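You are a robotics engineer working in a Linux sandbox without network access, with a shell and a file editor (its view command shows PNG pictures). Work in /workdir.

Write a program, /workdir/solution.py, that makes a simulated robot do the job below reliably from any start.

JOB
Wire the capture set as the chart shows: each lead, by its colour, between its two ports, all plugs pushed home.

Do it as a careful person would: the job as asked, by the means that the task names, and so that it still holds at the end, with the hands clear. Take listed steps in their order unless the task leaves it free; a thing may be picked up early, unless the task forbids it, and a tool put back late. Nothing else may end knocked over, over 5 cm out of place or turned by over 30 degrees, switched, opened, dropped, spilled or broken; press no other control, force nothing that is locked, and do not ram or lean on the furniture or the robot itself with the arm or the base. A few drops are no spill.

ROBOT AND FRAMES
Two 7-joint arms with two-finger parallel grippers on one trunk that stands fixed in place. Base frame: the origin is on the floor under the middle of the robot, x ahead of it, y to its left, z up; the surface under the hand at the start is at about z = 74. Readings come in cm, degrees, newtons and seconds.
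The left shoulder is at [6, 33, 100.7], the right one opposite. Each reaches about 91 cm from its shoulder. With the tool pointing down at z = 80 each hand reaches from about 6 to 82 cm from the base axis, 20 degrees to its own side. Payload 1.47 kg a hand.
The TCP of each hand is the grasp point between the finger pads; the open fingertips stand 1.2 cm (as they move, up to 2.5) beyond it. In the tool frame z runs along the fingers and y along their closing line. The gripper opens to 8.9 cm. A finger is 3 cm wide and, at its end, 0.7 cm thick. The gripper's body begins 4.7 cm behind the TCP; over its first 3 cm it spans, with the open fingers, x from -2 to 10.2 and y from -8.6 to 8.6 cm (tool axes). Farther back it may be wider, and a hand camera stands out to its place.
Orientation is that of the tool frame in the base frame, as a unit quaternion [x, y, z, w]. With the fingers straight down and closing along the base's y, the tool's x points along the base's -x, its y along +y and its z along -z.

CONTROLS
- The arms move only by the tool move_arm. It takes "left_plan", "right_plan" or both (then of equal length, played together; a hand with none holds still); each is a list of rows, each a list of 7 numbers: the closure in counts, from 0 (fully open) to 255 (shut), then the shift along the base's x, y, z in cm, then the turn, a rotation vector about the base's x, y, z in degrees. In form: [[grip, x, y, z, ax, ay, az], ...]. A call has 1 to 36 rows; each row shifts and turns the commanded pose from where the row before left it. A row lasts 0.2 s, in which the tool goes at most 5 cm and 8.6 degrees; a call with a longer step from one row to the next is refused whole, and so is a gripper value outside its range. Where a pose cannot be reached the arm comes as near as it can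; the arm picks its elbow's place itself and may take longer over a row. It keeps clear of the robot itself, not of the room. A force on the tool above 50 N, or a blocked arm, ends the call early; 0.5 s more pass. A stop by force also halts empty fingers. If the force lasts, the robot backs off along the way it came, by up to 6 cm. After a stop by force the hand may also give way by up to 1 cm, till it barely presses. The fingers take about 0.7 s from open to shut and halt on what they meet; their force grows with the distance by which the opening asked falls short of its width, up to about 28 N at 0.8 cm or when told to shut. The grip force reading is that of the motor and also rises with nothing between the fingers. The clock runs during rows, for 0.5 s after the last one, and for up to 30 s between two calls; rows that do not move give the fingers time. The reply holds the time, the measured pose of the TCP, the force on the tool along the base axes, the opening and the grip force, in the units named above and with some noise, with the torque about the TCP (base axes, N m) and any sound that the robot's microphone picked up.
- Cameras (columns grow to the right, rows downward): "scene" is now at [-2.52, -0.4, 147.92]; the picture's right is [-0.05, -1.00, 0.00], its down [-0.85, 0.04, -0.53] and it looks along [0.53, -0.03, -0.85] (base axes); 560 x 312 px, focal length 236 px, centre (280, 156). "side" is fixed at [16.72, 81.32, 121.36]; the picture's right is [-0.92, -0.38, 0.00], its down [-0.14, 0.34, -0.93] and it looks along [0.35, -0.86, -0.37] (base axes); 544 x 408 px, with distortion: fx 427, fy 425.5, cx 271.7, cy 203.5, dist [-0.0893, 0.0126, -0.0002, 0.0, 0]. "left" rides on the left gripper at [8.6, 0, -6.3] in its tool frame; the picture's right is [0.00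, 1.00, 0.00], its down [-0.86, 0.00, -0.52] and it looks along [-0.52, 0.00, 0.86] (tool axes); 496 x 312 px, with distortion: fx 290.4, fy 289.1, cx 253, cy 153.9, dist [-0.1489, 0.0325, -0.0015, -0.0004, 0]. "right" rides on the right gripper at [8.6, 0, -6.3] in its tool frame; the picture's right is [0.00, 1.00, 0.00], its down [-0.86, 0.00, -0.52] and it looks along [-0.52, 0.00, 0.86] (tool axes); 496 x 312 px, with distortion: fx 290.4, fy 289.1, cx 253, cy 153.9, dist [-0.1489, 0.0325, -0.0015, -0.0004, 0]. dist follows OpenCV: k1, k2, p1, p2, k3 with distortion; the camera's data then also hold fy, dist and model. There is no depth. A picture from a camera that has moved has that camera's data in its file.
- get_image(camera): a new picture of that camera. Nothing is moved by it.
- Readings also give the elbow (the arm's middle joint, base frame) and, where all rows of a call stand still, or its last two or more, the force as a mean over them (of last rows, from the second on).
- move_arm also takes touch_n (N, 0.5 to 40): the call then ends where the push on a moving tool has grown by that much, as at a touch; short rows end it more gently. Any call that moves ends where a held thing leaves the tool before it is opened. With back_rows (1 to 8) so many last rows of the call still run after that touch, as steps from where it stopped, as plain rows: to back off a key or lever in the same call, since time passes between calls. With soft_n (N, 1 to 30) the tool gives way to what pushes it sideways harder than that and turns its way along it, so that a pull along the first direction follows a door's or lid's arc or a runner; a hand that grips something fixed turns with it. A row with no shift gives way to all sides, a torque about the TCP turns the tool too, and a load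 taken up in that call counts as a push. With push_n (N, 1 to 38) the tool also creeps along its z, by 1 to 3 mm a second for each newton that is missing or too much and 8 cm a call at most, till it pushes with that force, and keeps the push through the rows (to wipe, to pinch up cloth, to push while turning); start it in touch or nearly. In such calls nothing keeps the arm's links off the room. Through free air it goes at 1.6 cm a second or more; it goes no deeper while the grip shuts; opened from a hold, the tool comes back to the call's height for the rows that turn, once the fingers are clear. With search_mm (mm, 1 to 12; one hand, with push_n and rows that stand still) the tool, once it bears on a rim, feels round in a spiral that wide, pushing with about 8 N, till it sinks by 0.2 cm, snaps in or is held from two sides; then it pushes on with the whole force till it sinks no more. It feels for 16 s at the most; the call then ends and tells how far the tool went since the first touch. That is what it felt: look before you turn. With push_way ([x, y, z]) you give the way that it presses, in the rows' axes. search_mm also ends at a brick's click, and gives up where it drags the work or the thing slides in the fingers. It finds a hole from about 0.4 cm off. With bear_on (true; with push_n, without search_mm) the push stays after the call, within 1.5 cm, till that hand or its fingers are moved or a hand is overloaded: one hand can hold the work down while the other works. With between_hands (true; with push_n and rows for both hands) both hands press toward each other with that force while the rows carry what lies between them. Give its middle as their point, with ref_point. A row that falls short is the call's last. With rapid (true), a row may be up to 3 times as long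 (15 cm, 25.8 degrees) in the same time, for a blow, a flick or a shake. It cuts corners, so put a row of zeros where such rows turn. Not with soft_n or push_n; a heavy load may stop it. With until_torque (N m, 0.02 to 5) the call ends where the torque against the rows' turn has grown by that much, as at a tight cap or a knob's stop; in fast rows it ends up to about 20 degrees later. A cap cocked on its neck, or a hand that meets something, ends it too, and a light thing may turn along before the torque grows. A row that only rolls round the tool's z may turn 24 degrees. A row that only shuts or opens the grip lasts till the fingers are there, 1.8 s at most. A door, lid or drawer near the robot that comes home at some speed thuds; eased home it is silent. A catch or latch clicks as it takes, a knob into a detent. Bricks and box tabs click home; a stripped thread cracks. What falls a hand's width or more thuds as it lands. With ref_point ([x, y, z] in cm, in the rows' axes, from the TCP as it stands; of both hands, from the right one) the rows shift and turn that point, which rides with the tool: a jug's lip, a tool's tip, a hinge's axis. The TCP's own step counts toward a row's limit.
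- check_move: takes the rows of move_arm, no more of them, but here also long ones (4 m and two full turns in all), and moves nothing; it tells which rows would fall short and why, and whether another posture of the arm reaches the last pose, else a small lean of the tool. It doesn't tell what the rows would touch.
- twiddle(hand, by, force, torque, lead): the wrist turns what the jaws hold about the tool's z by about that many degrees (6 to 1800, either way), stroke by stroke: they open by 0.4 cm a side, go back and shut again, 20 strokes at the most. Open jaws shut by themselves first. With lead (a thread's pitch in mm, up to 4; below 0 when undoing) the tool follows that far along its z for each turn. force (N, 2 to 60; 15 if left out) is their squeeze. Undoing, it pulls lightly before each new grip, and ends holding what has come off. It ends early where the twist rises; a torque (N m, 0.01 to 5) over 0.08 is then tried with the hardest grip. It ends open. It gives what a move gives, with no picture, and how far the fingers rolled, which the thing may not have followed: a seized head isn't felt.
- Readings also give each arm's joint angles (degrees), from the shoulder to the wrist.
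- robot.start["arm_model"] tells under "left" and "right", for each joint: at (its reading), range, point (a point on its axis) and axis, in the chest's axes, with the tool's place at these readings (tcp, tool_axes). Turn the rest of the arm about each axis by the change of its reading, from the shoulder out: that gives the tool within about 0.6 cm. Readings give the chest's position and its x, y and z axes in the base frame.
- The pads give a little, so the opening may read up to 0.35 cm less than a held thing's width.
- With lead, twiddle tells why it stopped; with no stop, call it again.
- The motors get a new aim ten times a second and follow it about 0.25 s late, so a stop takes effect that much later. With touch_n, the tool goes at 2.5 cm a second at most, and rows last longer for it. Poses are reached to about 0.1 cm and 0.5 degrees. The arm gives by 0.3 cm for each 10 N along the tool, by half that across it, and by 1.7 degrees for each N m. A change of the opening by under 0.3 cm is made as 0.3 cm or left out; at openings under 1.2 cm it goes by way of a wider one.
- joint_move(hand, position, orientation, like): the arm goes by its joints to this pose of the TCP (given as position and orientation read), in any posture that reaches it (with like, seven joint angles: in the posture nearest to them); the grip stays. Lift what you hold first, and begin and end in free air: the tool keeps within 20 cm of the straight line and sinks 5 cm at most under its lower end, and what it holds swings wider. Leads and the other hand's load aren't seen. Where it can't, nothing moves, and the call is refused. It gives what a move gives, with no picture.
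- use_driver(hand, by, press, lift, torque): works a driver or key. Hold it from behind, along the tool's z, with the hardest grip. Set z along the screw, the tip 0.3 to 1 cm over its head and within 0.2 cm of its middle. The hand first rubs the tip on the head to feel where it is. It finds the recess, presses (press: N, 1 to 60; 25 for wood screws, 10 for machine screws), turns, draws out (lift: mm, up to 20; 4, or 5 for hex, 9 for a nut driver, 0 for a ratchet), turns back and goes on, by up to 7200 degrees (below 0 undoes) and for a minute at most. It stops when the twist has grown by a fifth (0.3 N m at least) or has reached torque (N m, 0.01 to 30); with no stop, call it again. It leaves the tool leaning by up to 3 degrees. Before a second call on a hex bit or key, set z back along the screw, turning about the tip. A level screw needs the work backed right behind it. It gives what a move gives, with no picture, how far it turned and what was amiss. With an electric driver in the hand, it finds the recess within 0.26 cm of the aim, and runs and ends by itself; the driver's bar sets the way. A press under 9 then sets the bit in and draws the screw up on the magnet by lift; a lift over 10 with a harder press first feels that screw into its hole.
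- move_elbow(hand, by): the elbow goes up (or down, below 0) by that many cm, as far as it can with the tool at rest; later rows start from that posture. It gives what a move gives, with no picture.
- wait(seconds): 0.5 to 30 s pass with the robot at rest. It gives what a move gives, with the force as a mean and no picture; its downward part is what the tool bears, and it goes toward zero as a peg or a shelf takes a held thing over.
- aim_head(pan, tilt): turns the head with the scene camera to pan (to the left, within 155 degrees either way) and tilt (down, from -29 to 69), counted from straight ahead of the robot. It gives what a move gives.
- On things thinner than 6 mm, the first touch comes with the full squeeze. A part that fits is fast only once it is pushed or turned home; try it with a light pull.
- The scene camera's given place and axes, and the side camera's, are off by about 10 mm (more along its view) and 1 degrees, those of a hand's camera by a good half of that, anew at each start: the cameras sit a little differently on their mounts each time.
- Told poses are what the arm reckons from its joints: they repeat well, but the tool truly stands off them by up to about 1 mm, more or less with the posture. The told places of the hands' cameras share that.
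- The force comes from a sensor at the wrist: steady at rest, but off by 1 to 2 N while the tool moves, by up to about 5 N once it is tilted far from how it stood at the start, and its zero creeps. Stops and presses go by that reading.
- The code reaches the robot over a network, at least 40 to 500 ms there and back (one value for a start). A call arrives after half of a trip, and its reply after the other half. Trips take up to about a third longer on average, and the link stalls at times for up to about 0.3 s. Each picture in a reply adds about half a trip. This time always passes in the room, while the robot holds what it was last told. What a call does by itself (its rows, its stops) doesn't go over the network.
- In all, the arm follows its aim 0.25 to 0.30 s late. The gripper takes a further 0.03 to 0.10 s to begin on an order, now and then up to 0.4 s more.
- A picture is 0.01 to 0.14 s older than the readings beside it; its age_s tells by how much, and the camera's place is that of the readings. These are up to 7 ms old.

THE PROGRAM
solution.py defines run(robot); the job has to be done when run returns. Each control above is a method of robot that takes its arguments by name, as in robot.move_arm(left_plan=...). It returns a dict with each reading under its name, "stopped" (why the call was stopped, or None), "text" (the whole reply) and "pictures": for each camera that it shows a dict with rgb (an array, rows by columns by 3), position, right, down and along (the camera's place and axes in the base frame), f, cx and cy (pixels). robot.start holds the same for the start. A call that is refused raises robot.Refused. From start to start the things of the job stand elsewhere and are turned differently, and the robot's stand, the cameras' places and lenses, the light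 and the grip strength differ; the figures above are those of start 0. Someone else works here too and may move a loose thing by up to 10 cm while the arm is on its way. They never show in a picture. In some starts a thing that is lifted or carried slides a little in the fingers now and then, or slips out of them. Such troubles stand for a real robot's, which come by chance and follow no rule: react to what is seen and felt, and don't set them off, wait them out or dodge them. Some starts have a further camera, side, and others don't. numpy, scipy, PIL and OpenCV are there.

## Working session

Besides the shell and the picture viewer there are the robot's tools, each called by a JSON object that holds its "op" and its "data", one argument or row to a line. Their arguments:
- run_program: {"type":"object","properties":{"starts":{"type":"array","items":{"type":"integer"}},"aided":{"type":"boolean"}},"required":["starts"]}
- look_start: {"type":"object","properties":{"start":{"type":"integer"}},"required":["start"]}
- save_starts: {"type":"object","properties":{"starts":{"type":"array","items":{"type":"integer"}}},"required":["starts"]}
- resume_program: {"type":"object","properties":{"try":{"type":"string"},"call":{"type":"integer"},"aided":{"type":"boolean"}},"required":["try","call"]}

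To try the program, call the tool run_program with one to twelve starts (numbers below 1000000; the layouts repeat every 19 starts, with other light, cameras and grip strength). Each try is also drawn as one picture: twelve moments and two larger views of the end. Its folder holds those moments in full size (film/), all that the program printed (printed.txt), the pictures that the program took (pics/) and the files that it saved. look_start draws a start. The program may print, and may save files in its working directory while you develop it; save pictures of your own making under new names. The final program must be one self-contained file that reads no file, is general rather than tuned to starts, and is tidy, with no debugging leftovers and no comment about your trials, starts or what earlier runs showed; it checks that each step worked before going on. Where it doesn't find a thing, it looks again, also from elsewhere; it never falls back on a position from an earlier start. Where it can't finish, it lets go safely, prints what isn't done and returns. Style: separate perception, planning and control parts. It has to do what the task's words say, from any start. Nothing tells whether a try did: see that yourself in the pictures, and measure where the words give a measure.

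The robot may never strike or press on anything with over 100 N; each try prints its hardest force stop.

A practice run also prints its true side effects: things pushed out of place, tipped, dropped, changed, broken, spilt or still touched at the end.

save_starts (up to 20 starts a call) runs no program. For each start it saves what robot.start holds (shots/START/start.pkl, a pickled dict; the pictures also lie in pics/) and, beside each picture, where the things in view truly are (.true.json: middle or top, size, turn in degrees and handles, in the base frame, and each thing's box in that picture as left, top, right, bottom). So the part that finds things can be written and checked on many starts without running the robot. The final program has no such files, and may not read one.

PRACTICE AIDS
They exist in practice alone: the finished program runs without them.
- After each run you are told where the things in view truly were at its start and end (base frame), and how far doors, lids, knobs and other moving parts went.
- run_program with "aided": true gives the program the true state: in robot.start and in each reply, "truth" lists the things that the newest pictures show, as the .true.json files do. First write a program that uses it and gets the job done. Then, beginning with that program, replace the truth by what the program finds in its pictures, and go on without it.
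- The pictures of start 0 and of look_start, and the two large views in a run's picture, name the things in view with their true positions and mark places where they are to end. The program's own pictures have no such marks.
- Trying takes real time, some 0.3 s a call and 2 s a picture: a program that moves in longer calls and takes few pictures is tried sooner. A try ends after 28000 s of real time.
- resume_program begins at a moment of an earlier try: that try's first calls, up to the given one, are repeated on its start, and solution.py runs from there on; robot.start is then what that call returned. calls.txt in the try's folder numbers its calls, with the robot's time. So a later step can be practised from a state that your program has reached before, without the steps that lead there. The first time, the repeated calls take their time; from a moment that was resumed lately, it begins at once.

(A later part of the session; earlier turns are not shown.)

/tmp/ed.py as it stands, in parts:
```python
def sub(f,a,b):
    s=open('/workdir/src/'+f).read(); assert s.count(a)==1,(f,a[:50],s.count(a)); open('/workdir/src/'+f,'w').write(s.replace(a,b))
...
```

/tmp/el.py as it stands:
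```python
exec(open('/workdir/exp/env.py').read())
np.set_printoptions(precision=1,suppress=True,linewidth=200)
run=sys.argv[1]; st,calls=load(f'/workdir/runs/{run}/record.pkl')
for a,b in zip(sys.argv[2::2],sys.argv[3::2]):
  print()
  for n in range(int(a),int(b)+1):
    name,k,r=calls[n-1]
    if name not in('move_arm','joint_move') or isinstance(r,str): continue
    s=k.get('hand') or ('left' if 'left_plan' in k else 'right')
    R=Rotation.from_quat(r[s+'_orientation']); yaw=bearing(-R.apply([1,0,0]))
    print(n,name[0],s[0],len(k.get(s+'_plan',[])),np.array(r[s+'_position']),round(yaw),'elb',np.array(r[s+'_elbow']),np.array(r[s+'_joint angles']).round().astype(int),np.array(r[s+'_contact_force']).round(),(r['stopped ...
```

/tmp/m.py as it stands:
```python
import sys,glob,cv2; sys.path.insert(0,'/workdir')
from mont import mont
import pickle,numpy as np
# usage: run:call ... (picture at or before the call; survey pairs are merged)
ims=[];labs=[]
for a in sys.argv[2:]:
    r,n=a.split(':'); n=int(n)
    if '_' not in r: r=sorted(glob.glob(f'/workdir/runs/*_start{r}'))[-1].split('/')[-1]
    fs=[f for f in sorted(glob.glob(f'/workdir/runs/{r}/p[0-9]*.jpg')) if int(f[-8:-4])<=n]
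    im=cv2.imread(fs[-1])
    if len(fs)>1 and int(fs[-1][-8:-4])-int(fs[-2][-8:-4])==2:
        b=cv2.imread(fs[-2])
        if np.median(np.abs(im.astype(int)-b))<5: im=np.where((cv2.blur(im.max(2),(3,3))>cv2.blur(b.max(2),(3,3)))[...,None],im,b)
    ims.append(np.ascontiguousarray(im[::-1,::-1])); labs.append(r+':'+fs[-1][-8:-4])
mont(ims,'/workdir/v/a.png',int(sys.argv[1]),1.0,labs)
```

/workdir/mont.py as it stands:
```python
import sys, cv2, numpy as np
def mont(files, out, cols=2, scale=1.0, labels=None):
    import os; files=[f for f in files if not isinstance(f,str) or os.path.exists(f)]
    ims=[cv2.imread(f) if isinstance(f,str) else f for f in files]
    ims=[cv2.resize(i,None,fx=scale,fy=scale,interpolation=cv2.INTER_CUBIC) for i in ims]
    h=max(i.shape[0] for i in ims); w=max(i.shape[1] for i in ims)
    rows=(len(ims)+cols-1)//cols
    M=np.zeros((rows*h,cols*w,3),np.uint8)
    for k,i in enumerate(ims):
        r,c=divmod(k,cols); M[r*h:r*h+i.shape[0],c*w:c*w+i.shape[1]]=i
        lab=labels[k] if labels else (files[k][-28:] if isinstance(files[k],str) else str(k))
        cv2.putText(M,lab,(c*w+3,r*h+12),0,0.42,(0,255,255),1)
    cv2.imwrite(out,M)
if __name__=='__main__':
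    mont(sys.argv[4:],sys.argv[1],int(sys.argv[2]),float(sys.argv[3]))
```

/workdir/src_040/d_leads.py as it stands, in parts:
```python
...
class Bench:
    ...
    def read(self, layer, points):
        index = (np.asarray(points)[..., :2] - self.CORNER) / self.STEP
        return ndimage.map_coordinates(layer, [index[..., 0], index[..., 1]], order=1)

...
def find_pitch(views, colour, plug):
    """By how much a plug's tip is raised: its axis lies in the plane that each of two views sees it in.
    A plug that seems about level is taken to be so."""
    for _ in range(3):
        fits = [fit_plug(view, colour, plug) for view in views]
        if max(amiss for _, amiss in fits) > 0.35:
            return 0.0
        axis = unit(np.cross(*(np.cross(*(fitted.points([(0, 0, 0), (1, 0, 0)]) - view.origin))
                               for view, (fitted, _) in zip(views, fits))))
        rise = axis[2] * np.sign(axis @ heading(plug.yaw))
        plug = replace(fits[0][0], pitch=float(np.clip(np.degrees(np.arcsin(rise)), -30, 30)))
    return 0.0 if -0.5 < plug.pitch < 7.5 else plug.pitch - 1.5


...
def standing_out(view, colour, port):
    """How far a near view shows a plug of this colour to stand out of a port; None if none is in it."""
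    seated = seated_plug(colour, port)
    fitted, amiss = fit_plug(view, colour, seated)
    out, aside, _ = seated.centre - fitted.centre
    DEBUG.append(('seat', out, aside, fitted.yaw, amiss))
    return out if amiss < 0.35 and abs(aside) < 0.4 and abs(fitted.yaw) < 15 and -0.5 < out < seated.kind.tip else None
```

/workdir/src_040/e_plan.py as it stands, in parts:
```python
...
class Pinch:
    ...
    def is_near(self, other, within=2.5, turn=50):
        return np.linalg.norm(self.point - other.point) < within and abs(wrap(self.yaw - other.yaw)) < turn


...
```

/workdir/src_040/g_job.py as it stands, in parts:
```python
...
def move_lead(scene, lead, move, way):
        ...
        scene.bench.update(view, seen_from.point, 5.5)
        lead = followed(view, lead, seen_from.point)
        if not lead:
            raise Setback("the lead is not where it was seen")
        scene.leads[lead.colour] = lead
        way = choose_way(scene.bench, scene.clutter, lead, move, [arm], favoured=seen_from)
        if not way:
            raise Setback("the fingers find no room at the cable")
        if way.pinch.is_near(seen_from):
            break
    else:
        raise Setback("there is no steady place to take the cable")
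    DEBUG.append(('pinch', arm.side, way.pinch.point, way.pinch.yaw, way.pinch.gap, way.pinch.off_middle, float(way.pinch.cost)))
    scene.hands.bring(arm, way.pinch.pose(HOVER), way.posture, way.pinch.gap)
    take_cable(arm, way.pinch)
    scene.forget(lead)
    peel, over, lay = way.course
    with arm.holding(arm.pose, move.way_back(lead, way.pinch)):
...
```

```bash
cd /workdir && sed -n 330,640p src/e_plan.py
```

```text
                for shares in ((0.15, 0.6, 0.37), (0.5, 1, 0.76), (0.6, 1, 1))]
        up_the_leg = 0.75 * max(pinch.off_middle - 1.5, 0)
        end = self.point + heading(self.yaw) * up_the_leg + UP * (FINGERTIP - CABLE_RADIUS)
        ahead = heading(self.yaw) * (LAID_REACH + 0.3 - up_the_leg)
        hang = end + ahead - heading(self.yaw) + UP * top
        over = [(peel[-1][0] + (hang - peel[-1][0]) * share, tool_rotation(pinch.yaw + swing * share))
                for share in (0.25, 0.5, 0.75, 1)]
        lay = [(end + ahead * (1 - np.cos(angle)) + UP * ((LAID_REACH + 1.3) * np.sin(angle) + 0.4), over[-1][1])
               for angle in np.radians([88, 75, 60, 45, 30, 15, 0])]
        return peel, over, lay

    @staticmethod
    def way_back(lead, pinch):
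        """The tool's poses for laying a lifted lead down again where it was."""
        to_plugs = np.mean([plug.centre for plug in lead.plugs], axis=0) - pinch.point
        _, over, lay = Site(pinch.point, bearing(to_plugs)).course(lead, pinch)
        return over[-1:] + lay[:-1]


@dataclass(eq=False)
class Tug:
    """A short drag over the bench, for a lead whose middle can't be got at: a turn about a pivot, and a shift."""
    pivot: np.ndarray
    turn: float
    shift: np.ndarray
    most_off_middle = 13.0

    def moved(self, points, share=1.0):
        return placed(points - self.pivot, self.pivot + share * self.shift, share * self.turn)

    def outcome(self, lead):
        plugs = [replace(plug, centre=self.moved(plug.centre), yaw=plug.yaw + self.turn) for plug in lead.plugs]
        return Lead(lead.colour, plugs, self.moved(lead.cable))

    def reached(self, side, points):
        return within_reach(side, np.array([points, self.moved(points)]) + UP * FINGERTIP).all(0)

    @staticmethod
    def awkwardness(pinch):
        return 0.0

    def courses(self, lead, pinch, bench, from_clutter):
        poses = [(self.moved(pinch.pose(height)[0], share), tool_rotation(pinch.yaw + self.turn * share))
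                 for share, height in ((0, 1), (0.5, 1), (1, 1), (1, 0.3))]
        yield 0.0, (poses[:1], poses[1:3], poses[2:])

    @staticmethod
    def way_back(lead, pinch):
        return [pinch.pose(1)]


def find_sites(bench, ports, lead, from_clutter):
    """Places for laying a lead: lanes that head for the ports, and places crosswise beside them."""
    face, left, right = ports[0].place[0], ports[0].place[1], ports[-1].place[1]
    level = bench.height + CABLE_RADIUS

    def usable(site):
        crowded = min(overhead_cost(bench, from_clutter, site.point, site.yaw + quarter, 2.2) for quarter in (90, -90))
        return (any(site.reached(side, site.point) for side in SIDES) and not crowded
                and bench.read(from_clutter, site.outcome(lead).area).min() > 2)

    sites = [Site(np.array([face - 28, y, level]), 0.0) for y in np.arange(right - 2, left + 1, 2.0)]
    for side, end in ((1, left), (-1, right)):
        for beyond, yaw in ((0, 90), (3, 90), (7, 90), (24, -90), (28, -90), (33, -90)):
            choices = [Site(np.array([face - back, end + side * beyond, level]), side * yaw)
                       for back in (23.5, 22, 20.5)]
            sites += list(filter(usable, choices))[:1]
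    return list(filter(usable, sites))


def find_tugs(bench, lead, from_clutter):
    """Tugs that bring a lead no nearer to the things around it than is safe."""
    pivot = np.mean([plug.centre for plug in lead.plugs], axis=0)
    tugs = [Tug(pivot, turn, np.array([ahead, 0.0, 0.0]))
            for turn, ahead in itertools.product((0, 16, -16, 30, -30), (0, 4, -4)) if turn or ahead]
    least = min(bench.read(from_clutter, lead.area).min(), 1.5)
    return [tug for tug in tugs if bench.read(from_clutter, tug.outcome(lead).area).min() >= least]


Way = collections.namedtuple("Way", "cost arm pinch course posture")
MOST_WAYS_TRIED = 150


def choose_way(bench, clutter, lead, move, arms, gone=(), favoured=None):
    """The best way for one of these arms to make a move with a lead, once the leads of some colours are
    gone; None if there is none. Pinches near a favoured one are preferred."""
    from_clutter, from_others = bench.distance_to(clutter), bench.room_among(clutter, set(KINDS) - {lead.colour, *gone})
    pinches, ways, best = [], [], None
    for pinch in find_pinches(bench, lead, from_clutter, from_others, move.most_off_middle):
        alike = any(pinch.is_near(other, within=0.8, turn=90) for other in pinches)
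        if not alike and any(move.reached(arm.side, pinch.point) for arm in arms):
            pinches.append(pinch)
    for pinch in pinches[:24]:
        taking = pinch.cost + move.awkwardness(pinch) + bool(favoured and not pinch.is_near(favoured))
        for cost, course in move.courses(lead, pinch, bench, from_clutter):
            end, turn = course[-1][-1]
            cost += taking + overhead_cost(bench, from_clutter, end, tool_yaw(turn), pinch.gap)
            ways += [Way(cost + 0.2 * arm.parked, arm, pinch, course, None)
                     for arm in arms if move.reached(arm.side, pinch.point)]
    for way in sorted(ways, key=lambda way: way.cost)[:MOST_WAYS_TRIED]:
        if way.cost >= (best.cost if best else 10):
            break
        down, (peel, over, lay) = way.pinch.pose(0), way.course
        posture, effort = way.arm.kinematics.course([above(bench, down), down, peel[-1], *over, *lay[::3]])
        if effort < 100 and not (best and best.cost < way.cost + effort / 40):
            best = way._replace(cost=way.cost + effort / 40, posture=posture)
    return best


# ======================================================================================
# Planning: the order of work
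# ======================================================================================


def distance(first, second):
    return cKDTree(first[:, :2]).query(second[:, :2])[0].min()


def beside_hull(points, others):
    """How far the others keep outside the points' convex hull; below zero where they reach into it."""
    edges = ConvexHull(points[:, :2]).equations
    return (others[:, :2] @ edges[:, :2].T + edges[:, 2]).max(1).min()


def first_move(lead, ports):
    """The cost of wiring a lead in the best order, the plug to begin with, and its port. That plug should
    neither drag the other one along nor end close before it, and the lead should not end twisted."""
    moves = []
    for (plug, other), (port, other_port) in itertools.product(*map(itertools.permutations, (lead.plugs, ports))):
        stretch = np.linalg.norm(seated_plug(lead.colour, port).tail - other.tail)
        side = np.sign(plug.centre[1] - other.centre[1])
        beside, twisted = side * (port.place[1] - other.centre[1]), side * (port.place[1] - other_port.place[1]) < 0
        reached = hands_for_plug(lead.colour, plug, port) and hands_for_plug(lead.colour, other, other_port)
        cost = (0.01 * stretch + 0.2 * max(stretch - 22, 0) + 0.6 * np.clip(8 - beside, 0, 8) + 2.5 * twisted
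                + 20 * (not reached))
        moves.append((cost, plug, port))
    return min(moves, key=lambda move: move[0])


HERE, WIRED = "here", "wired"


class Order:
    """Finds the cheapest run of moves and wirings that gets the loose leads into their ports.

    A lie is a lead's colour with where it is: HERE as it lies now, after a Tug, at a Site, or WIRED.
    covers holds the colours of an upper and a lower lead, surcharges are keyed by a colour and a deed,
    and barred holds the steps that are ruled out, each a lie and a move.
    """

    def __init__(self, bench, leads, ports, row, clutter, covers, surcharges):
        self.bench, self.leads, self.ports, self.covers, self.surcharges = bench, leads, ports, covers, surcharges
        self.from_clutter = bench.distance_to(clutter)
        self.from_fixed = bench.room_among(clutter, set(KINDS) - set(leads))
        self.sites = find_sites(bench, row, next(iter(leads.values())), self.from_clutter)
        self.barred = set()
        for name in ("shape", "area", "tugs", "is_covered", "plug_room", "in_the_way", "wiring", "crowding", "is_at",
                     "hands", "pinches", "pinch_costs", "pinch_room"):
            setattr(self, name, functools.cache(getattr(self, name)))

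    def shape(self, lie):
        colour, at = lie
        if at == WIRED:
            return plain_lead(colour, [seated_plug(colour, port) for port in self.ports[colour]])
        return self.leads[colour] if at == HERE else at.outcome(self.leads[colour])

    def area(self, lie):
        return self.shape(lie).area

    def tugs(self, colour):
        return find_tugs(self.bench, self.leads[colour], self.from_clutter)

    @staticmethod
    def scatter(lie):
        """By how much a lead may come to lie otherwise than its shape."""
        return 0.0 if lie[1] in (HERE, WIRED) else 1.2

    def is_covered(self, lie, other):
        if (other[0], lie[0]) not in self.covers or any(isinstance(at, Site) or at == WIRED for _, at in (lie, other)):
            return False
        return distance(self.area(lie), self.area(other)) < 0.5

    def plug_room(self, lie, other=None):
        """The cost of taking a lead's plugs next to another lead, or next to what is fixed."""
        zone = np.vstack([finger_zone(plug) for plug in self.shape(lie).plugs])
        room = distance(self.area(other), zone) if other else self.bench.read(self.from_fixed, zone).min()
        return 6 * max(0.8 - room, 0) + (0 if lie[1] == HERE else 0.5 * max(2.3 - room, 0))

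    def in_the_way(self, lie, other):
        """The cost of another loose lead lying where this one passes on its way to its ports."""
        beside = beside_hull(np.vstack([self.area(lie), self.area((lie[0], WIRED))]), self.area(other))
        return 1.5 * np.clip(0.3 + self.scatter(other) - beside, 0, 4) + 8 * self.is_covered(lie, other)

    def wiring(self, lie):
        """The cost of wiring a lead, apart from the other loose leads."""
        lead = self.shape(lie)
        askew = max(abs(wrap(plug.yaw)) for plug in lead.plugs)
        cramped = min(distance(finger_zone(plug), np.vstack([lead.cable[16:-16], other.area]))
                      for plug, other in itertools.permutations(lead.plugs))
        overhead = sum(overhead_cost(self.bench, self.from_clutter, plug.centre - 2 * heading(plug.yaw), plug.yaw,
                                     plug.kind.width + PLUG_PLAY) for plug in lead.plugs)
        on_edge = bool(lead.fold) and not KINDS[lead.colour].round_port
        cost = (first_move(lead, self.ports[lead.colour])[0] + overhead + 0.03 * max(askew - 40, 0)
                + 6 * max(0.6 - cramped, 0) + 8 * on_edge + self.plug_room(lie))
        if lie[1] == HERE:
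            under_cable = min(self.bench.read(self.from_fixed, plug.top).min() for plug in lead.plugs) < 0.1
            cost += 5 * under_cable + self.surcharges[lead.colour, "wire"]
        return cost

    def crowding(self, lie, other):
        """The cost of bringing a lead to lie next to another loose one, with the fingers at its middle."""
        lead = self.shape(lie)
        finger_room = distance(self.area(other), lead.middle[None]) - self.scatter(other)
        if isinstance(lie[1], Tug):
            return max(2 - distance(self.area(other), lead.cable[32:-32]), 0)
        room = distance(self.area(other), self.area(lie))
        if room < 0.6:
            return np.inf
        interleaved = beside_hull(self.area(lie), self.area(other)) < 0
        return 0.5 * max(2 + self.scatter(other) - room, 0) + max(3.5 - finger_room, 0) + 2 * interleaved

    def is_at(self, colour, site):
        """Whether a lead already lies as it would at a site, and about as well."""
        away = cKDTree(self.area((colour, site))[:, :2]).query(self.area((colour, HERE))[:, :2])[0]
        return away.max() < 3 and self.wiring((colour, HERE)) < self.wiring((colour, site)) + 1.5

    def hands(self, site):
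        return {side for side in SIDES if site.reached(side, site.point)}

    def pinches(self, lie, most_off_middle):
        return find_pinches(self.bench, self.shape(lie), self.from_clutter, self.from_fixed, most_off_middle)

    def pinch_costs(self, lie, move):
        """For each pinch of a lead, the cost of making a move with it."""
        pinches = self.pinches(lie, move.most_off_middle)
        points = np.reshape([pinch.point for pinch in pinches], (-1, 3))
        reached = np.any([move.reached(side, points) for side in SIDES], axis=0)
        return np.where(reached, [max(pinch.cost, 0) + move.awkwardness(pinch) for pinch in pinches], np.inf)

    def pinch_room(self, lie, most_off_middle, other):
        """For each pinch of a lead, the cost of another lead lying near it."""
        jaws = np.array([pinch.jaws[:, :2] for pinch in self.pinches(lie, most_off_middle)])
        if not len(jaws) or distance(self.area(lie), self.area(other)) > 5:
            return 0.0
        room = cKDTree(self.area(other)[:, :2]).query(jaws, distance_upper_bound=2)[0].min(1)
        return tightness(room - CABLE_RADIUS - 0.5 * self.scatter(lie))

    def lifting(self, lie, move, others):
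        """The cost of taking a lead up for a move."""
        colour, at = lie
        cost = 1 + self.surcharges[colour, "move"]
        if isinstance(at, Site):
            return cost if at is not move and self.hands(at) & self.hands(move) else np.inf
        if (lie, move) in self.barred or at == HERE and isinstance(move, Site) and self.is_at(colour, move):
            return np.inf
        pinching = (self.pinch_costs(lie, move)
                    + sum(self.pinch_room(lie, move.most_off_middle, other) for other in others))
        tangle = 2 * sum(self.is_covered(lie, other) for other in others) + self.leads[colour].is_looped
        return (cost + pinching.min(initial=np.inf) + (4 if isinstance(move, Site) else 2) * tangle
                + self.surcharges[colour, type(move)] * (at == HERE))

    def bar(self, lie, move, within):
        """Rules a step out, together with those that go to within a distance of the same place."""
        self.barred |= {(lie, move)} | {(lie, site) for site in self.sites if isinstance(move, Site)
                                        and site.yaw == move.yaw and np.linalg.norm(site.point - move.point) < within}

    def steps(self, state):
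        """The steps that can follow a state, each a lie and a move or WIRED, with their costs."""
        for lie in state:
            colour, at = lie
            if at == WIRED:
                continue
            others = [other for other in state if other != lie]
            loose = [other for other in others if other[1] != WIRED]
            yield lie, WIRED, (self.wiring(lie) + sum(self.plug_room(lie, other) for other in others)
                               + sum(self.in_the_way(lie, other) for other in loose))
            costs = {site: self.lifting(lie, site, others) for site in self.sites}
            if at == HERE and min(costs.values(), default=np.inf) > 4 + self.surcharges[colour, "move"]:
                costs |= {tug: self.lifting(lie, tug, others) for tug in self.tugs(colour)}
            for move, cost in costs.items():
                if np.isfinite(cost):
                    yield lie, move, cost + sum(self.crowding((colour, move), other) for other in loose)

    def best(self):
        """The cheapest run of steps."""
        def least_left(state):
            return sum(min(self.wiring(lie), 1.2) for lie in state if lie[1] != WIRED)

        done, ties = set(), itertools.count(1)
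        queue = [(0.0, 0, 0.0, tuple((colour, HERE) for colour in self.leads), ())]
        while True:
            _, _, cost, state, run = heapq.heappop(queue)
            if all(at == WIRED for _, at in state):
                DEBUG.append((round(float(cost), 2), len(done), " ".join(_show((lie[0], move)) for lie, move in run)))
                return run
            if state in done:
                continue
            done.add(state)
            for lie, move, price in self.steps(state):
                after = tuple((lie[0], move) if old == lie else old for old in state)
                if np.isfinite(price) and after not in done:
                    total = cost + price
                    heapq.heappush(queue, (total + least_left(after), next(ties), total, after, (*run, (lie, move))))
```

```bash
cd /workdir && awk '$1>=352 && $1<=432' runs/040_start2062/notes.txt | cut -c1-170; python3 /tmp/m.py 3 040_start2057:507 040_start2057:513 040_start2057:523 040_start2062:362 040_start2062:366 040_start2062:432; awk '$1>=51 && $1<=79' runs/040_start2059/notes.txt | cut -c1-170; python3 /tmp/el.py 040_start2059 55 75 | cut -c1-150;  python3 /tmp/el.py 040_start2057 513 519 | cut -c1-170
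```

```text
 356  597.2 survey y:[[38, -12, 6], [40, -8, -6]]
 356  597.2 6.28 23 Y
 356  597.2 == PLUG yellow [40.1 -8. ] -6 -> -0.9
 362  604.0 stereo -13 0.00
 362  604.0 fit right [40.17 -8.2  74.55] -10.67 0.10 [ 0.07 -0.2   0.  ]
 366  612.6 gap 2.08 0.21
 371  621.0 tilt 0.50 [47.76 -0.85 79.58]
 373  623.4    step [-0.91 -0.86 79.57] [-0. -0.  0.] False
 374  624.5    step [-0.58 -0.85 79.57] [-0. -0.  0.] False
 375  625.7    step [-0.5  -0.86 79.55] [-4. -0.  1.] False
 376  626.9    step [-0.48 -0.85 79.56] [-10.  -1.   3.] False
 377  628.0    step [-0.47 -0.85 79.58] [-16.  -2.   3.] False
 378  629.2    step [-0.46 -0.86 79.59] [-20.  -0.   2.] False
 379  630.4    step [-0.45 -0.85 79.6 ] [-23.  -1.   2.] False
 380  631.5    eased [-3.  0. -0.]
 382  634.5 tilt -3 [47.91 -0.85 79.72]
 384  636.8    step [-0.86 -0.82 79.73] [ 0.  0. -0.] False
 385  637.9    step [-0.58 -0.81 79.72] [-0. -0.  0.] False
 386  639.1    step [-0.54 -0.73 79.67] [-6. -1.  2.] False
 387  640.3    step [-0.53 -0.73 79.67] [-11.  -1.   2.] False
 388  641.4    step [-0.51 -0.72 79.68] [-16.  -2.   3.] False
 389  642.6    step [-0.49 -0.72 79.71] [-22.  -2.   3.] False
 390  643.8    eased [-2. -0. -0.]
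 392  646.5 tilt 4 [47.62 -0.85 79.44]
 394  648.8    step [-0.9  -0.87 79.41] [-0.  0.  0.] False
 395  650.0    step [-0.6  -0.83 79.4 ] [-0.  0. -0.] False
 396  651.2    step [-0.49 -0.8  79.37] [-5. -0.  1.] False
 397  652.3    step [-0.48 -0.8  79.37] [-11.  -1.   3.] False
 398  653.5    step [-0.46 -0.8  79.38] [-15.   0.   2.] False
 399  654.7    step [-0.45 -0.79 79.39] [-21.  -1.   3.] False
 400  655.8    eased [-3.  1.  0.]
 402  659.0 tilt -6.50 [48.07 -0.85 79.84]
 404  661.3    step [-0.95 -0.84 79.86] [-0. -0. -0.] False
 405  662.4    step [-0.64 -0.91 79.85] [ 0.  0. -0.] False
 406  663.6    step [-0.57 -0.85 79.78] [-5. -1.  2.] False
 407  664.8    step [-0.56 -0.83 79.76] [-11.  -1.   3.] False
 408  665.9    step [-0.54 -0.83 79.77] [-15.  -1.   2.] False
 409  667.1    step [-0.52 -0.82 79.78] [-21.  -2.   3.] False
 410  668.3    eased [-3. -0.  0.]
 412  670.8 tilt 7.50 [47.49 -0.85 79.28]
 414  673.1    step [-0.84 -0.83 79.26] [-0.  0.  0.] False
 415  674.3    step [-0.56 -0.79 79.26] [-0.  0.  0.] False
 416  675.4    step [-0.44 -0.74 79.19] [-4. -0.  1.] False
 417  676.6    step [-0.43 -0.71 79.11] [-10.  -1.   1.] False
 418  677.8    step [-0.42 -0.71 79.12] [-15.  -1.   2.] False
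 419  678.9    step [-0.41 -0.71 79.12] [-21.  -1.   3.] False
 420  680.1    eased [-2.  0. -1.]
 424  688.4 !! Setback: the plug does not go into its port.
 432  697.3 survey y:[[40, -8, -24], [38, -13, -24]]
 432  697.3 5.95 23 Y
 432  697.3 == PLUG yellow [40.  -8.4] -24 -> -0.9
  51   97.3 survey o:[[55, 4, 12], [54, 8, 12]] b:[[53, -5, 0], [53, -9, 0]] y:[[44, 22, 6], [44, 17, 6]] g:[[54, 23, 6], [54, 19, 6]]
  55  106.9 cross ('green', 'yellow') {('green', 'yellow')}
  55  106.9 9.19 2824 g@37,-17,-90 o@32,30,0 Y o@32,24,0 O b@32,22,0 g@32,2,0 G B
  55  106.9 == MOVE g@37,-17,-90
  61  120.6 mount right [ 0.16  0.59 -0.46 -0.34 -0.4   0.34] -0.46
  73  150.1 !! Setback: there is no steady place to take the cable.
  79  158.5 survey o:[[54, 8, 12], [55, 3, 12]] b:[[54, -5, 0], [53, -10, -6]] y:[[44, 22, 6], [44, 17, 6]] g:[[54, 23, 6], [54, 18, 0]]

56 m l 2 [45.5 20.3 92.9] 0 elb [ 20.   33.5 127. ] [ -13   19   31  102    0   92 -161] [-1.  0.  0.] 
57 j l 0 [ 26.9  42.  136.1] 70 elb [  3.1  33.6 130.3] [  -6  -15  -10   58   -4  137 -128] [0. 0. 0.] 
58 j r 0 [ 35.9   0.  107.8] 0 elb [ 18.3 -23.6 126.1] [  39   21   -7   74   25  118 -142] [ 0. -0. -0.] 
60 m r 2 [ 36.    0.  107.9] 0 elb [ 18.1 -23.8 126.3] [  39   21   -7   75   26  117 -142] [ 0.  0. -0.] 
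62 m r 2 [ 36.    0.  107.9] 0 elb [ 18.1 -23.8 126.3] [  39   21   -7   75   26  117 -142] [0. 0. 0.] 
63 j r 0 [36.2 19.2 92.9] 112 elb [ 23.7 -21.4 121.7] [ 22  38  53  85 -32  72 147] [ 0.  0. -0.] 
64 m r 4 [36.2 19.3 84.4] 112 elb [ 25.6 -20.4 119.2] [ 23  44  49  90 -36  63 149] [ 0.  1. -0.] 
66 m r 3 [36.2 19.2 93. ] 112 elb [ 23.9 -21.3 121.4] [ 22  39  54  84 -32  73 147] [ 0.  0. -1.] 
67 j r 0 [36.5 18.9 92.8] -59 elb [ 18.3 -19.  124. ] [ 43  29  22  86 -11  67 -55] [ 0.  0. -0.] 
68 m r 4 [36.5 18.7 84.5] -59 elb [ 19.7 -17.7 122.3] [ 43  34  20  93 -14  56 -53] [-0.  0. -0.] 
70 m r 3 [36.5 18.8 92.9] -59 elb [ 18.3 -19.2 124. ] [ 42  29  22  87 -11  67 -55] [-0.  0. -0.] 
71 j r 0 [36.3 19.3 92.9] 105 elb [ 23.9 -21.3 121.4] [ 22  39  54  84 -32  73 154] [-0.  0. -0.] 
72 m r 4 [36.4 19.2 84.4] 105 elb [ 25.8 -20.7 119.2] [ 22  44  50  91 -37  63 157] [-0.  0. -0.] 
74 m r 1 [36.4 19.2 84.4] 105 elb [ 25.8 -20.7 119.2] [ 22  44  50  91 -37  63 157] [-0.  0. -0.] 
75 m r 5 [36.3 19.2 92.9] 105 elb [ 23.6 -21.4 121.7] [ 22  38  52  85 -31  72 153] [ 0.  0. -0.] 

514 m l 12 [37.5  3.9 78.9] 1 elb [ 13.4  25.9 128.6] [  44   10   -1  139   -3   29 -134] [-0.  0.  0.] 
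515 m l 9 [37.5  3.8 77.7] 1 elb [ 14.1  25.3 128.3] [  44   12   -1  139   -3   27 -134] [-0. -0.  1.] stopped in row 8 (left hand): the force 
516 m l 1 [37.5  3.9 77.7] 1 elb [ 14.1  25.3 128.3] [  44   12   -1  139   -3   28 -133] [-0.  0.  0.] 
517 m l 1 [37.5  3.9 77.7] 1 elb [ 14.1  25.3 128.3] [  44   12   -1  139   -3   28 -133] [-0.  0.  1.] 
518 m l 8 [37.5  3.9 92.9] 1 elb [  7.5  31.6 130.4] [  43   -6    0  131   -2   54 -135] [-0. -0.  0.] 
519 j l 0 [ 35.8  16.9 106.2] 0 elb [  8.4  32.7 130.4] [  33   -6  -12  107    9  105 -158] [-0. -0.  0.] 
```

View /workdir/v/a.png

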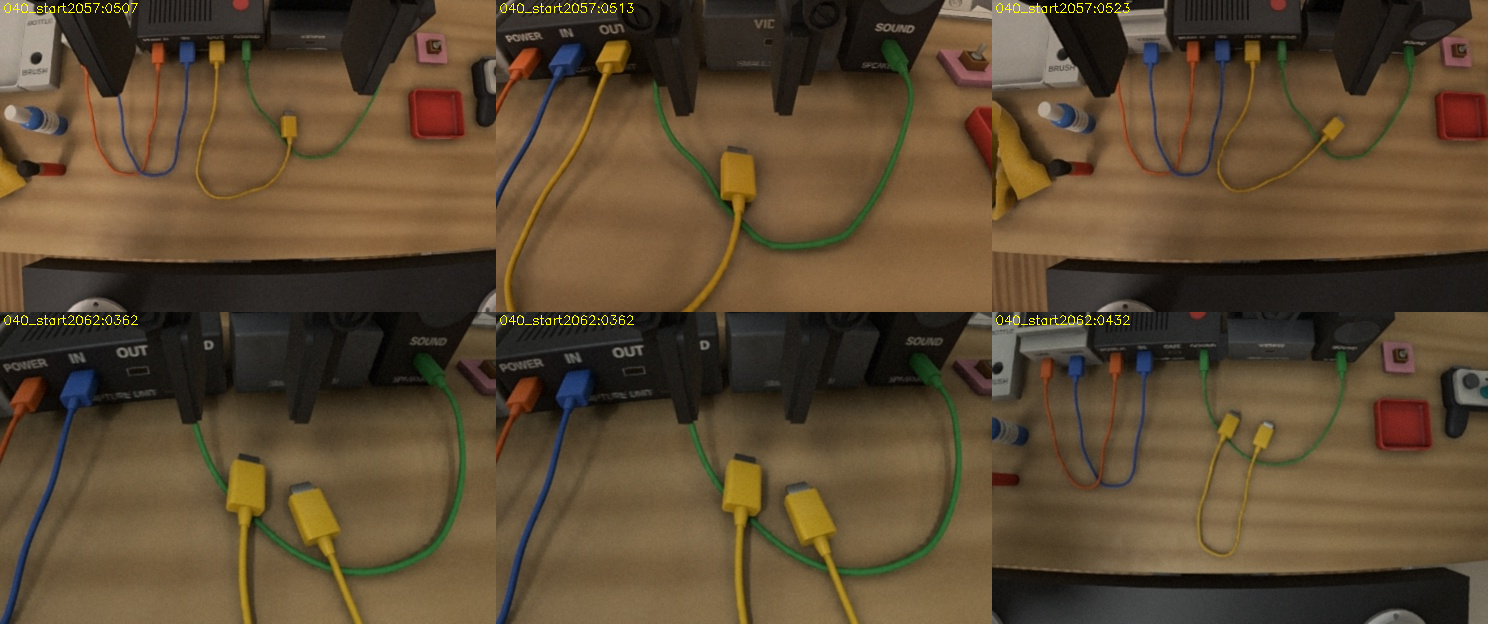

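```bash
cd /workdir && cat > /tmp/e1.py <<'E'
exec(open('/tmp/ed.py').read())
sub('src/d_leads.py','''    """How far a near view shows a plug of this colour to stand out of a port; None if none is in it."""
''','''    """How far a near view shows a plug of this colour to stand out of a port; None if none is in it.
    A plug that sits askew has been pulled at, and counts as standing out a little farther."""
''')
sub('src/d_leads.py','''    return out if amiss < 0.35 and abs(aside) < 0.4 and abs(fitted.yaw) < 15 and -0.5 < out < seated.kind.tip else None
''','''    if amiss < 0.35 and abs(aside) < 0.4 and abs(fitted.yaw) < 15 and -0.5 < out < seated.kind.tip:
        return out + np.clip(0.1 * (abs(fitted.yaw) - 1.2), 0, 0.15)
    return None
''')
sub('src/g_job.py','''    for _ in range(3):
        seen_from = way.pinch
''','''    for most_turn in (50, 50, 360):
        seen_from = way.pinch
''')
sub('src/g_job.py','''        if way.pinch.is_near(seen_from):
''','''        if way.pinch.is_near(seen_from, turn=most_turn):
''')
E
cat /tmp/ed.py; python3 /tmp/e1.py; diff -r src src_040; cat src/b_camera.py; sed -n 45,200p src/c_ports.py
```

```text
def sub(f,a,b):
    s=open('/workdir/src/'+f).read(); assert s.count(a)==1,(f,a[:50],s.count(a)); open('/workdir/src/'+f,'w').write(s.replace(a,b))
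def between(f,a,b,new):
    s=open('/workdir/src/'+f).read(); i=s.index(a); j=s.index(b,i) if b else len(s); open('/workdir/src/'+f,'w').write(s[:i]+new+s[j:])
# ======================================================================================
# Perception: cameras
# ======================================================================================


class Lens:
    """A camera at a place: maps points to pixels."""

    def __init__(self, picture, origin, axes):
        self.origin, self.axes = origin, axes
        self.focal = np.array([picture["f"], picture.get("fy", picture["f"])], float)
        self.centre = np.array([picture["cx"], picture["cy"]], float)
        self.distortion = np.array(picture.get("dist", np.zeros(5)), float)

    def project(self, points):
        local = (np.asarray(points, float) - self.origin) @ self.axes.T
        depth = np.maximum(local[..., 2], 1e-3)
        x, y = local[..., 0] / depth, local[..., 1] / depth
        r2 = np.minimum(x * x + y * y, 2.0)
        k1, k2, p1, p2, k3 = self.distortion
        radial = 1 + r2 * (k1 + r2 * (k2 + r2 * k3))
        u = x * radial + 2 * p1 * x * y + p2 * (r2 + 2 * x * x)
        v = y * radial + p1 * (r2 + 2 * y * y) + 2 * p2 * x * y
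        return np.stack([u, v], -1) * self.focal + self.centre


def told_place(picture):
    return np.array(picture["position"], float), np.array([picture[k] for k in ("right", "down", "along")], float)


def remounted(origin, axes, error):
    """A camera's place after a mount error: a shift and a turn, both in the camera's axes."""
    return origin + error[:3] @ axes, Rotation.from_rotvec(error[3:], degrees=True).as_matrix().T @ axes


def read_pixels(image, pixels):
    return ndimage.map_coordinates(image, [pixels[..., 1], pixels[..., 0]], order=1)


def finger_outline(shut):
    """Points on the fingers' outline as the hand camera sees it, in tool axes, with the edge's
    direction and the direction out of the finger at each."""
    edges = [((1.605, 0.33, 0.0), (1.605, 0.57, 0.0), (0, 0, 1), 4),
             ((1.605, 0.69, -0.2), (1.61, 0.69, -0.85), (0, 1, 0), 6),
             ((0.805, 1.39, -1.31), (0.82, 1.39, -2.91), (0, 1, 0), 8)]
    if shut:
        edges += [((0.8, 0.9, -0.91), (0.8, 1.2, -0.91), (0, 0, 1), 4)]
        tip = np.array([0, -0.087, 2.24])
    else:
        edges += [((1.06, 0, 0.115), (-0.94, 0, 0.1), (0, -1, 0), 8),
                  ((-1.47, 0, -0.43), (-1.46, 0, -2.03), (0, -1, 0), 8)]
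        tip = np.array([0.01, FULLY_OPEN / 2 + 0.038, 1.035])
    points = np.vstack([np.linspace(a, b, n) + tip for a, b, _, n in edges])
    along = np.vstack([np.tile(np.subtract(b, a), (n, 1)) for a, b, _, n in edges])
    outward = np.vstack([np.tile(way, (n, 1)) for _, _, way, n in edges])
    return [np.vstack([part, part * [1, -1, 1]]) for part in (points, along, outward)]


def nearest_edge(image, pixels, normals, reach):
    """Where the image brightens most steeply along each normal."""
    steps = np.arange(-reach, reach + 0.01, 0.25)
    slope = np.gradient(read_pixels(image, pixels[:, None] + steps[:, None] * normals[:, None]), axis=1)
    near_peak = np.abs(steps - steps[slope.argmax(1)][:, None]) < 2.5
    weight = np.clip(slope - slope.max(1, keepdims=True) / 2, 0, None) * near_peak + 1e-9
    return pixels + normals * ((weight * steps).sum(1) / weight.sum(1))[:, None]


def find_mount_error(open_picture, shut_picture):
    """How a hand camera sits off its usual mount, from the outline of its own fingers; None where
    the outline was not found."""
    pictures, outlines = (open_picture, shut_picture), (finger_outline(shut=False), finger_outline(shut=True))
    images = [cv2.GaussianBlur(p["rgb"].max(2).astype(float), (0, 0), 0.8) for p in pictures]

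    def drawn(guess):
        lens = Lens(open_picture, *remounted(CAMERA_ORIGIN, CAMERA_AXES, guess[:6]))
        for points, along, outward in outlines:
            pixels = lens.project(points)
            normals = unit(lens.project(points + 0.01 * along) - pixels)[:, ::-1] * [1, -1]
            normals *= np.sign(((lens.project(points + 0.01 * outward) - pixels) * normals).sum(1))[:, None]
            yield pixels + guess[6] * normals, normals

    shifts = np.mgrid[-50:51:2, -50:51:2].reshape(2, -1).T[:, None]

    def best_shift(depth):
        contrast = 0
        for image, (pixels, normals) in zip(images, drawn(np.array([0, 0, depth, 0, 0, 0, 0]))):
            outer, inner = (np.log(10 + read_pixels(image, pixels + shifts + k * normals)) for k in (3, -3))
            contrast = contrast + np.clip(outer - inner, 0, 0.5).sum(1)
        sideways = -shifts[contrast.argmax(), 0] * (np.linalg.norm(CAMERA_ORIGIN) - depth) / open_picture["f"]
        return contrast.max(), [*sideways, depth, 0, 0, 0, 0]

    guess = np.array(max(best_shift(depth) for depth in np.arange(-2, 3.1, 0.25))[1])
    for reach in (10, 8, 6, 3, 3):
        edges = [(nearest_edge(image, pixels, normals, reach), normals)
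                 for image, (pixels, normals) in zip(images, drawn(guess))]

        def misses(trial):
            offsets = [((pixels - edge) * normals).sum(1) for (pixels, _), (edge, normals) in zip(drawn(trial), edges)]
            return np.concatenate(offsets + [trial * [0.2, 0.2, 0.2, 0.3, 0.3, 0.3, reach / 10]])

        fit = least_squares(misses, guess, loss="cauchy", f_scale=reach / 12)
        guess = fit.x
    return guess[:6] if np.median(np.abs(fit.fun)) < 0.4 else None


def told_mount_error(picture, tool_pose):
    """By how much a picture's own data already put its camera off the usual mount, beyond their noise."""
    mount = tool_pose[1].inv().apply(told_place(picture)[0] - tool_pose[0])
    shift = CAMERA_AXES @ (mount - CAMERA_ORIGIN)
    return np.r_[np.where(np.abs(shift) > (0.2, 0.2, 0.08), shift, 0), 0, 0, 0]


def chroma(rgb):
    """Two colour ratios that do not change with brightness."""
    level = np.log(cv2.GaussianBlur(rgb.astype(np.float32), (0, 0), 0.6) + 6)
    return np.dstack([level[..., 0] - level[..., 1], level[..., 1] - level[..., 2]])


def bench_colour(picture, point):
    """The chroma of the bench top around a point on it."""
    pixels = Lens(picture, *told_place(picture)).project(point + patch((-5, 8), (-20, 20), 0.3))
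    return np.array([np.median(read_pixels(layer, pixels)) for layer in np.moveaxis(chroma(picture["rgb"]), 2, 0)])


def past_the_fingers(first, second):
    """One picture out of two from the same place, in which the dark fingers hide different parts."""
    brighter = cv2.blur(first["rgb"].max(2), (3, 3)) > cv2.blur(second["rgb"].max(2), (3, 3))
    return {**first, "rgb": np.where(brighter[..., None], first["rgb"], second["rgb"])}


LEAD_TINTS = {  # lowest and highest hue, faintest and full strength, all counted from the bench top's colour
    "orange": (4, 52, 0.2, 0.5),
    "yellow": (72, 110, 0.24, 0.75),
    "green": (125, 190, 0.22, 0.8),
    "blue": (222, 265, 0.5, 1.05),
}


class View(Lens):
    """A picture, taken from its true place. For each pixel, shares tells how much of it has each
    lead's colour, and bare whether it shows the bench top."""

    def __init__(self, picture, mount_error, bench_chroma):
        super().__init__(picture, *remounted(*told_place(picture), mount_error))
        self.rgb = picture["rgb"]
        self.level = np.log(self.rgb.mean(2, dtype=np.float32) + 10)
        tint = chroma(self.rgb) - bench_chroma
        strength = np.linalg.norm(tint, axis=2)
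        hue = np.degrees(np.arctan2(tint[..., 1], tint[..., 0])) % 360
        lit = self.rgb.max(2) > 0.35 * np.percentile(self.rgb.max(2), 70)
        red = ndimage.binary_dilation((tint[..., 0] > 0.68) & ((hue < 18) | (hue > 300)), iterations=3)
        self.bare = (strength < 0.2) * 1.0
        tinted = strength * (lit & ~red)
        self.shares = {colour: np.minimum(tinted / full, 1) * ((tinted > faint) & (hue > low) & (hue < high))
                       for colour, (low, high, faint, full) in LEAD_TINTS.items()}

    def sample(self, image, points):
        return read_pixels(image, self.project(points))

    def sees(self, points, margin=4):
        pixels = self.project(points)
        return ((pixels > margin) & (pixels < np.array(self.rgb.shape[1::-1]) - 1 - margin)).all(-1)


    y -= y.mean()
    outside = np.hypot(y, z) - half_width if is_round else np.maximum(np.abs(y) - half_width, np.abs(z) - 0.27)
    hole, rim = (ndimage.gaussian_filter(mask.astype(float), 0.08 * scale)
                 for mask in (outside < 0, abs(outside - 0.06) < 0.06))
    basis = np.linalg.qr(np.stack([p.ravel() for p in (np.ones_like(y), y, z, rim - hole, rim + hole)], 1))[0]
    parts = [cv2.filter2D(face, -1, column.reshape(y.shape)) for column in basis.T]
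    spread = cv2.filter2D(face * face, -1, np.ones_like(y)) - sum(part ** 2 for part in parts[:3])
    right_way = parts[3] * np.sign(basis[:, 3] @ (rim - hole).ravel()) > 0
    return right_way * (parts[3] ** 2 + parts[4] ** 2) / (spread + 1e-4 * y.size)


def find_ports(views, face_x, table, count):
    """The row of ports on the devices' fronts, from left to right; None unless that many show."""
    scale = 20
    stands = [view.origin[1] for view in views]
    ys = np.arange(max(stands) + 14, min(stands) - 14, -1 / scale)
    zs = table + np.arange(0.5, 6.0, 1 / scale)
    grid = face_grid(face_x, ys, zs)
    weights = [view.sees(grid) * np.exp(-((ys - view.origin[1]) / 7) ** 2) + 1e-9 for view in views]
    face = sum(w * view.sample(view.level, grid) for w, view in zip(weights, views)) / sum(weights)
    face = ndimage.gaussian_filter(face, 0.05 * scale)

    shapes = [(0.2, True), (0.66, False), (0.76, False)]
    likeness = np.array([port_likeness(face, scale, *shape) for shape in shapes])
    best = likeness.max(0)
    peaks = np.argwhere((best == ndimage.maximum_filter(best, (scale, 2 * scale))) & (best > 0.3))
    rows = [sorted((tuple(p) for p in peaks if abs(p[0] - row) <= 0.2 * scale), key=lambda p: -best[p])[:count]
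            for row in peaks[:, 0]]
    row = max(rows, key=lambda found: sum(best[p] for p in found), default=[])
    if len(row) < count:
        return None
    height = np.mean([zs[p[0]] for p in row])
    return [Port(np.array([face_x, ys[p[1]], height]), shapes[likeness[:, p[0], p[1]].argmax()][1])
            for p in sorted(row, key=lambda p: p[1])]


CHART_HUES = {"blue": (205, 270), "green": (110, 180), "orange": (0, 56), "yellow": (60, 100)}


def bracket_ends(line):
    """The upper ends of the two legs of a bracket, as pixels; None if it is no bracket."""
    v, u = np.nonzero(line)
    upper = v <= v.min() + 0.5 * np.ptp(v)
    columns = np.unique(u[upper])
    if len(columns) < 2 or np.diff(columns).max() < 8:
        return None
    left = u <= columns[np.diff(columns).argmax()]
    tops = [leg & (v <= v[leg].min() + 3) for leg in (upper & left, upper & ~left)]
    return [(u[top].mean(), v[top].mean()) for top in tops]


def read_chart(picture):
    """For each colour, the numbers of its two ports, counted from the left; None if unreadable.
    The chart draws each lead as a bracket that hangs from its two ports."""
    rgb = np.ascontiguousarray(picture["rgb"] if picture["down"][2] < 0 else picture["rgb"][::-1, ::-1])
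    tint = cv2.GaussianBlur(chroma(rgb), (0, 0), 0.8) - chroma(cv2.medianBlur(rgb, 25))
    strength = np.linalg.norm(tint, axis=2) * (cv2.medianBlur(rgb.max(2), 25) > 0.5 * np.median(rgb.max(2)))
    hue = np.degrees(np.arctan2(tint[..., 1], tint[..., 0])) % 360

    ends, region = [], np.ones(hue.shape, bool)
    for colour, (low, high) in CHART_HUES.items():
        own = strength * (region & (hue > low) & (hue < high))
        line = own > 0.5 * np.sort(own, axis=None)[-100]
        labels = ndimage.label(ndimage.binary_dilation(line, iterations=5))[0]
        line &= labels == np.bincount(labels[line], minlength=1).argmax()
        pair = bracket_ends(line) if line.any() else None
        if pair is None:
            return None
        ends += [(*end, colour) for end in pair]
        rows = np.flatnonzero(line.any(1))
        if colour == "blue":
            region[:max(rows[0] - 25, 0)] = region[rows[-1] + 20:] = False
    ends.sort()
    u, v = np.array([end[:2] for end in ends]).T
    if np.diff(u).min() < 5 or np.abs(np.polyval(np.polyfit(u, v, 1), u) - v).max() > 7:
        return None
    return {colour: [k for k, end in enumerate(ends) if end[2] == colour] for colour in KINDS}

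Traceback (most recent call last):
  File "/tmp/e1.py", line 2, in <module>
    sub('src/d_leads.py','''    """How far a near view shows a plug of this colour to stand out of a port; None if none is in it."""
    ~~~^^^^^^^^^^^^^^^^^^^^^^^^^^^^^^^^^^^^^^^^^^^^^^^^^^^^^^^^^^^^^^^^^^^^^^^^^^^^^^^^^^^^^^^^^^^^^^^^^^^^^^^^^^^^^^^^^^^^^^^^^^^^^
  File "<string>", line 2, in sub
FileNotFoundError: [Errno 2] No such file or directory: '/workdir/src/src/d_leads.py'
```

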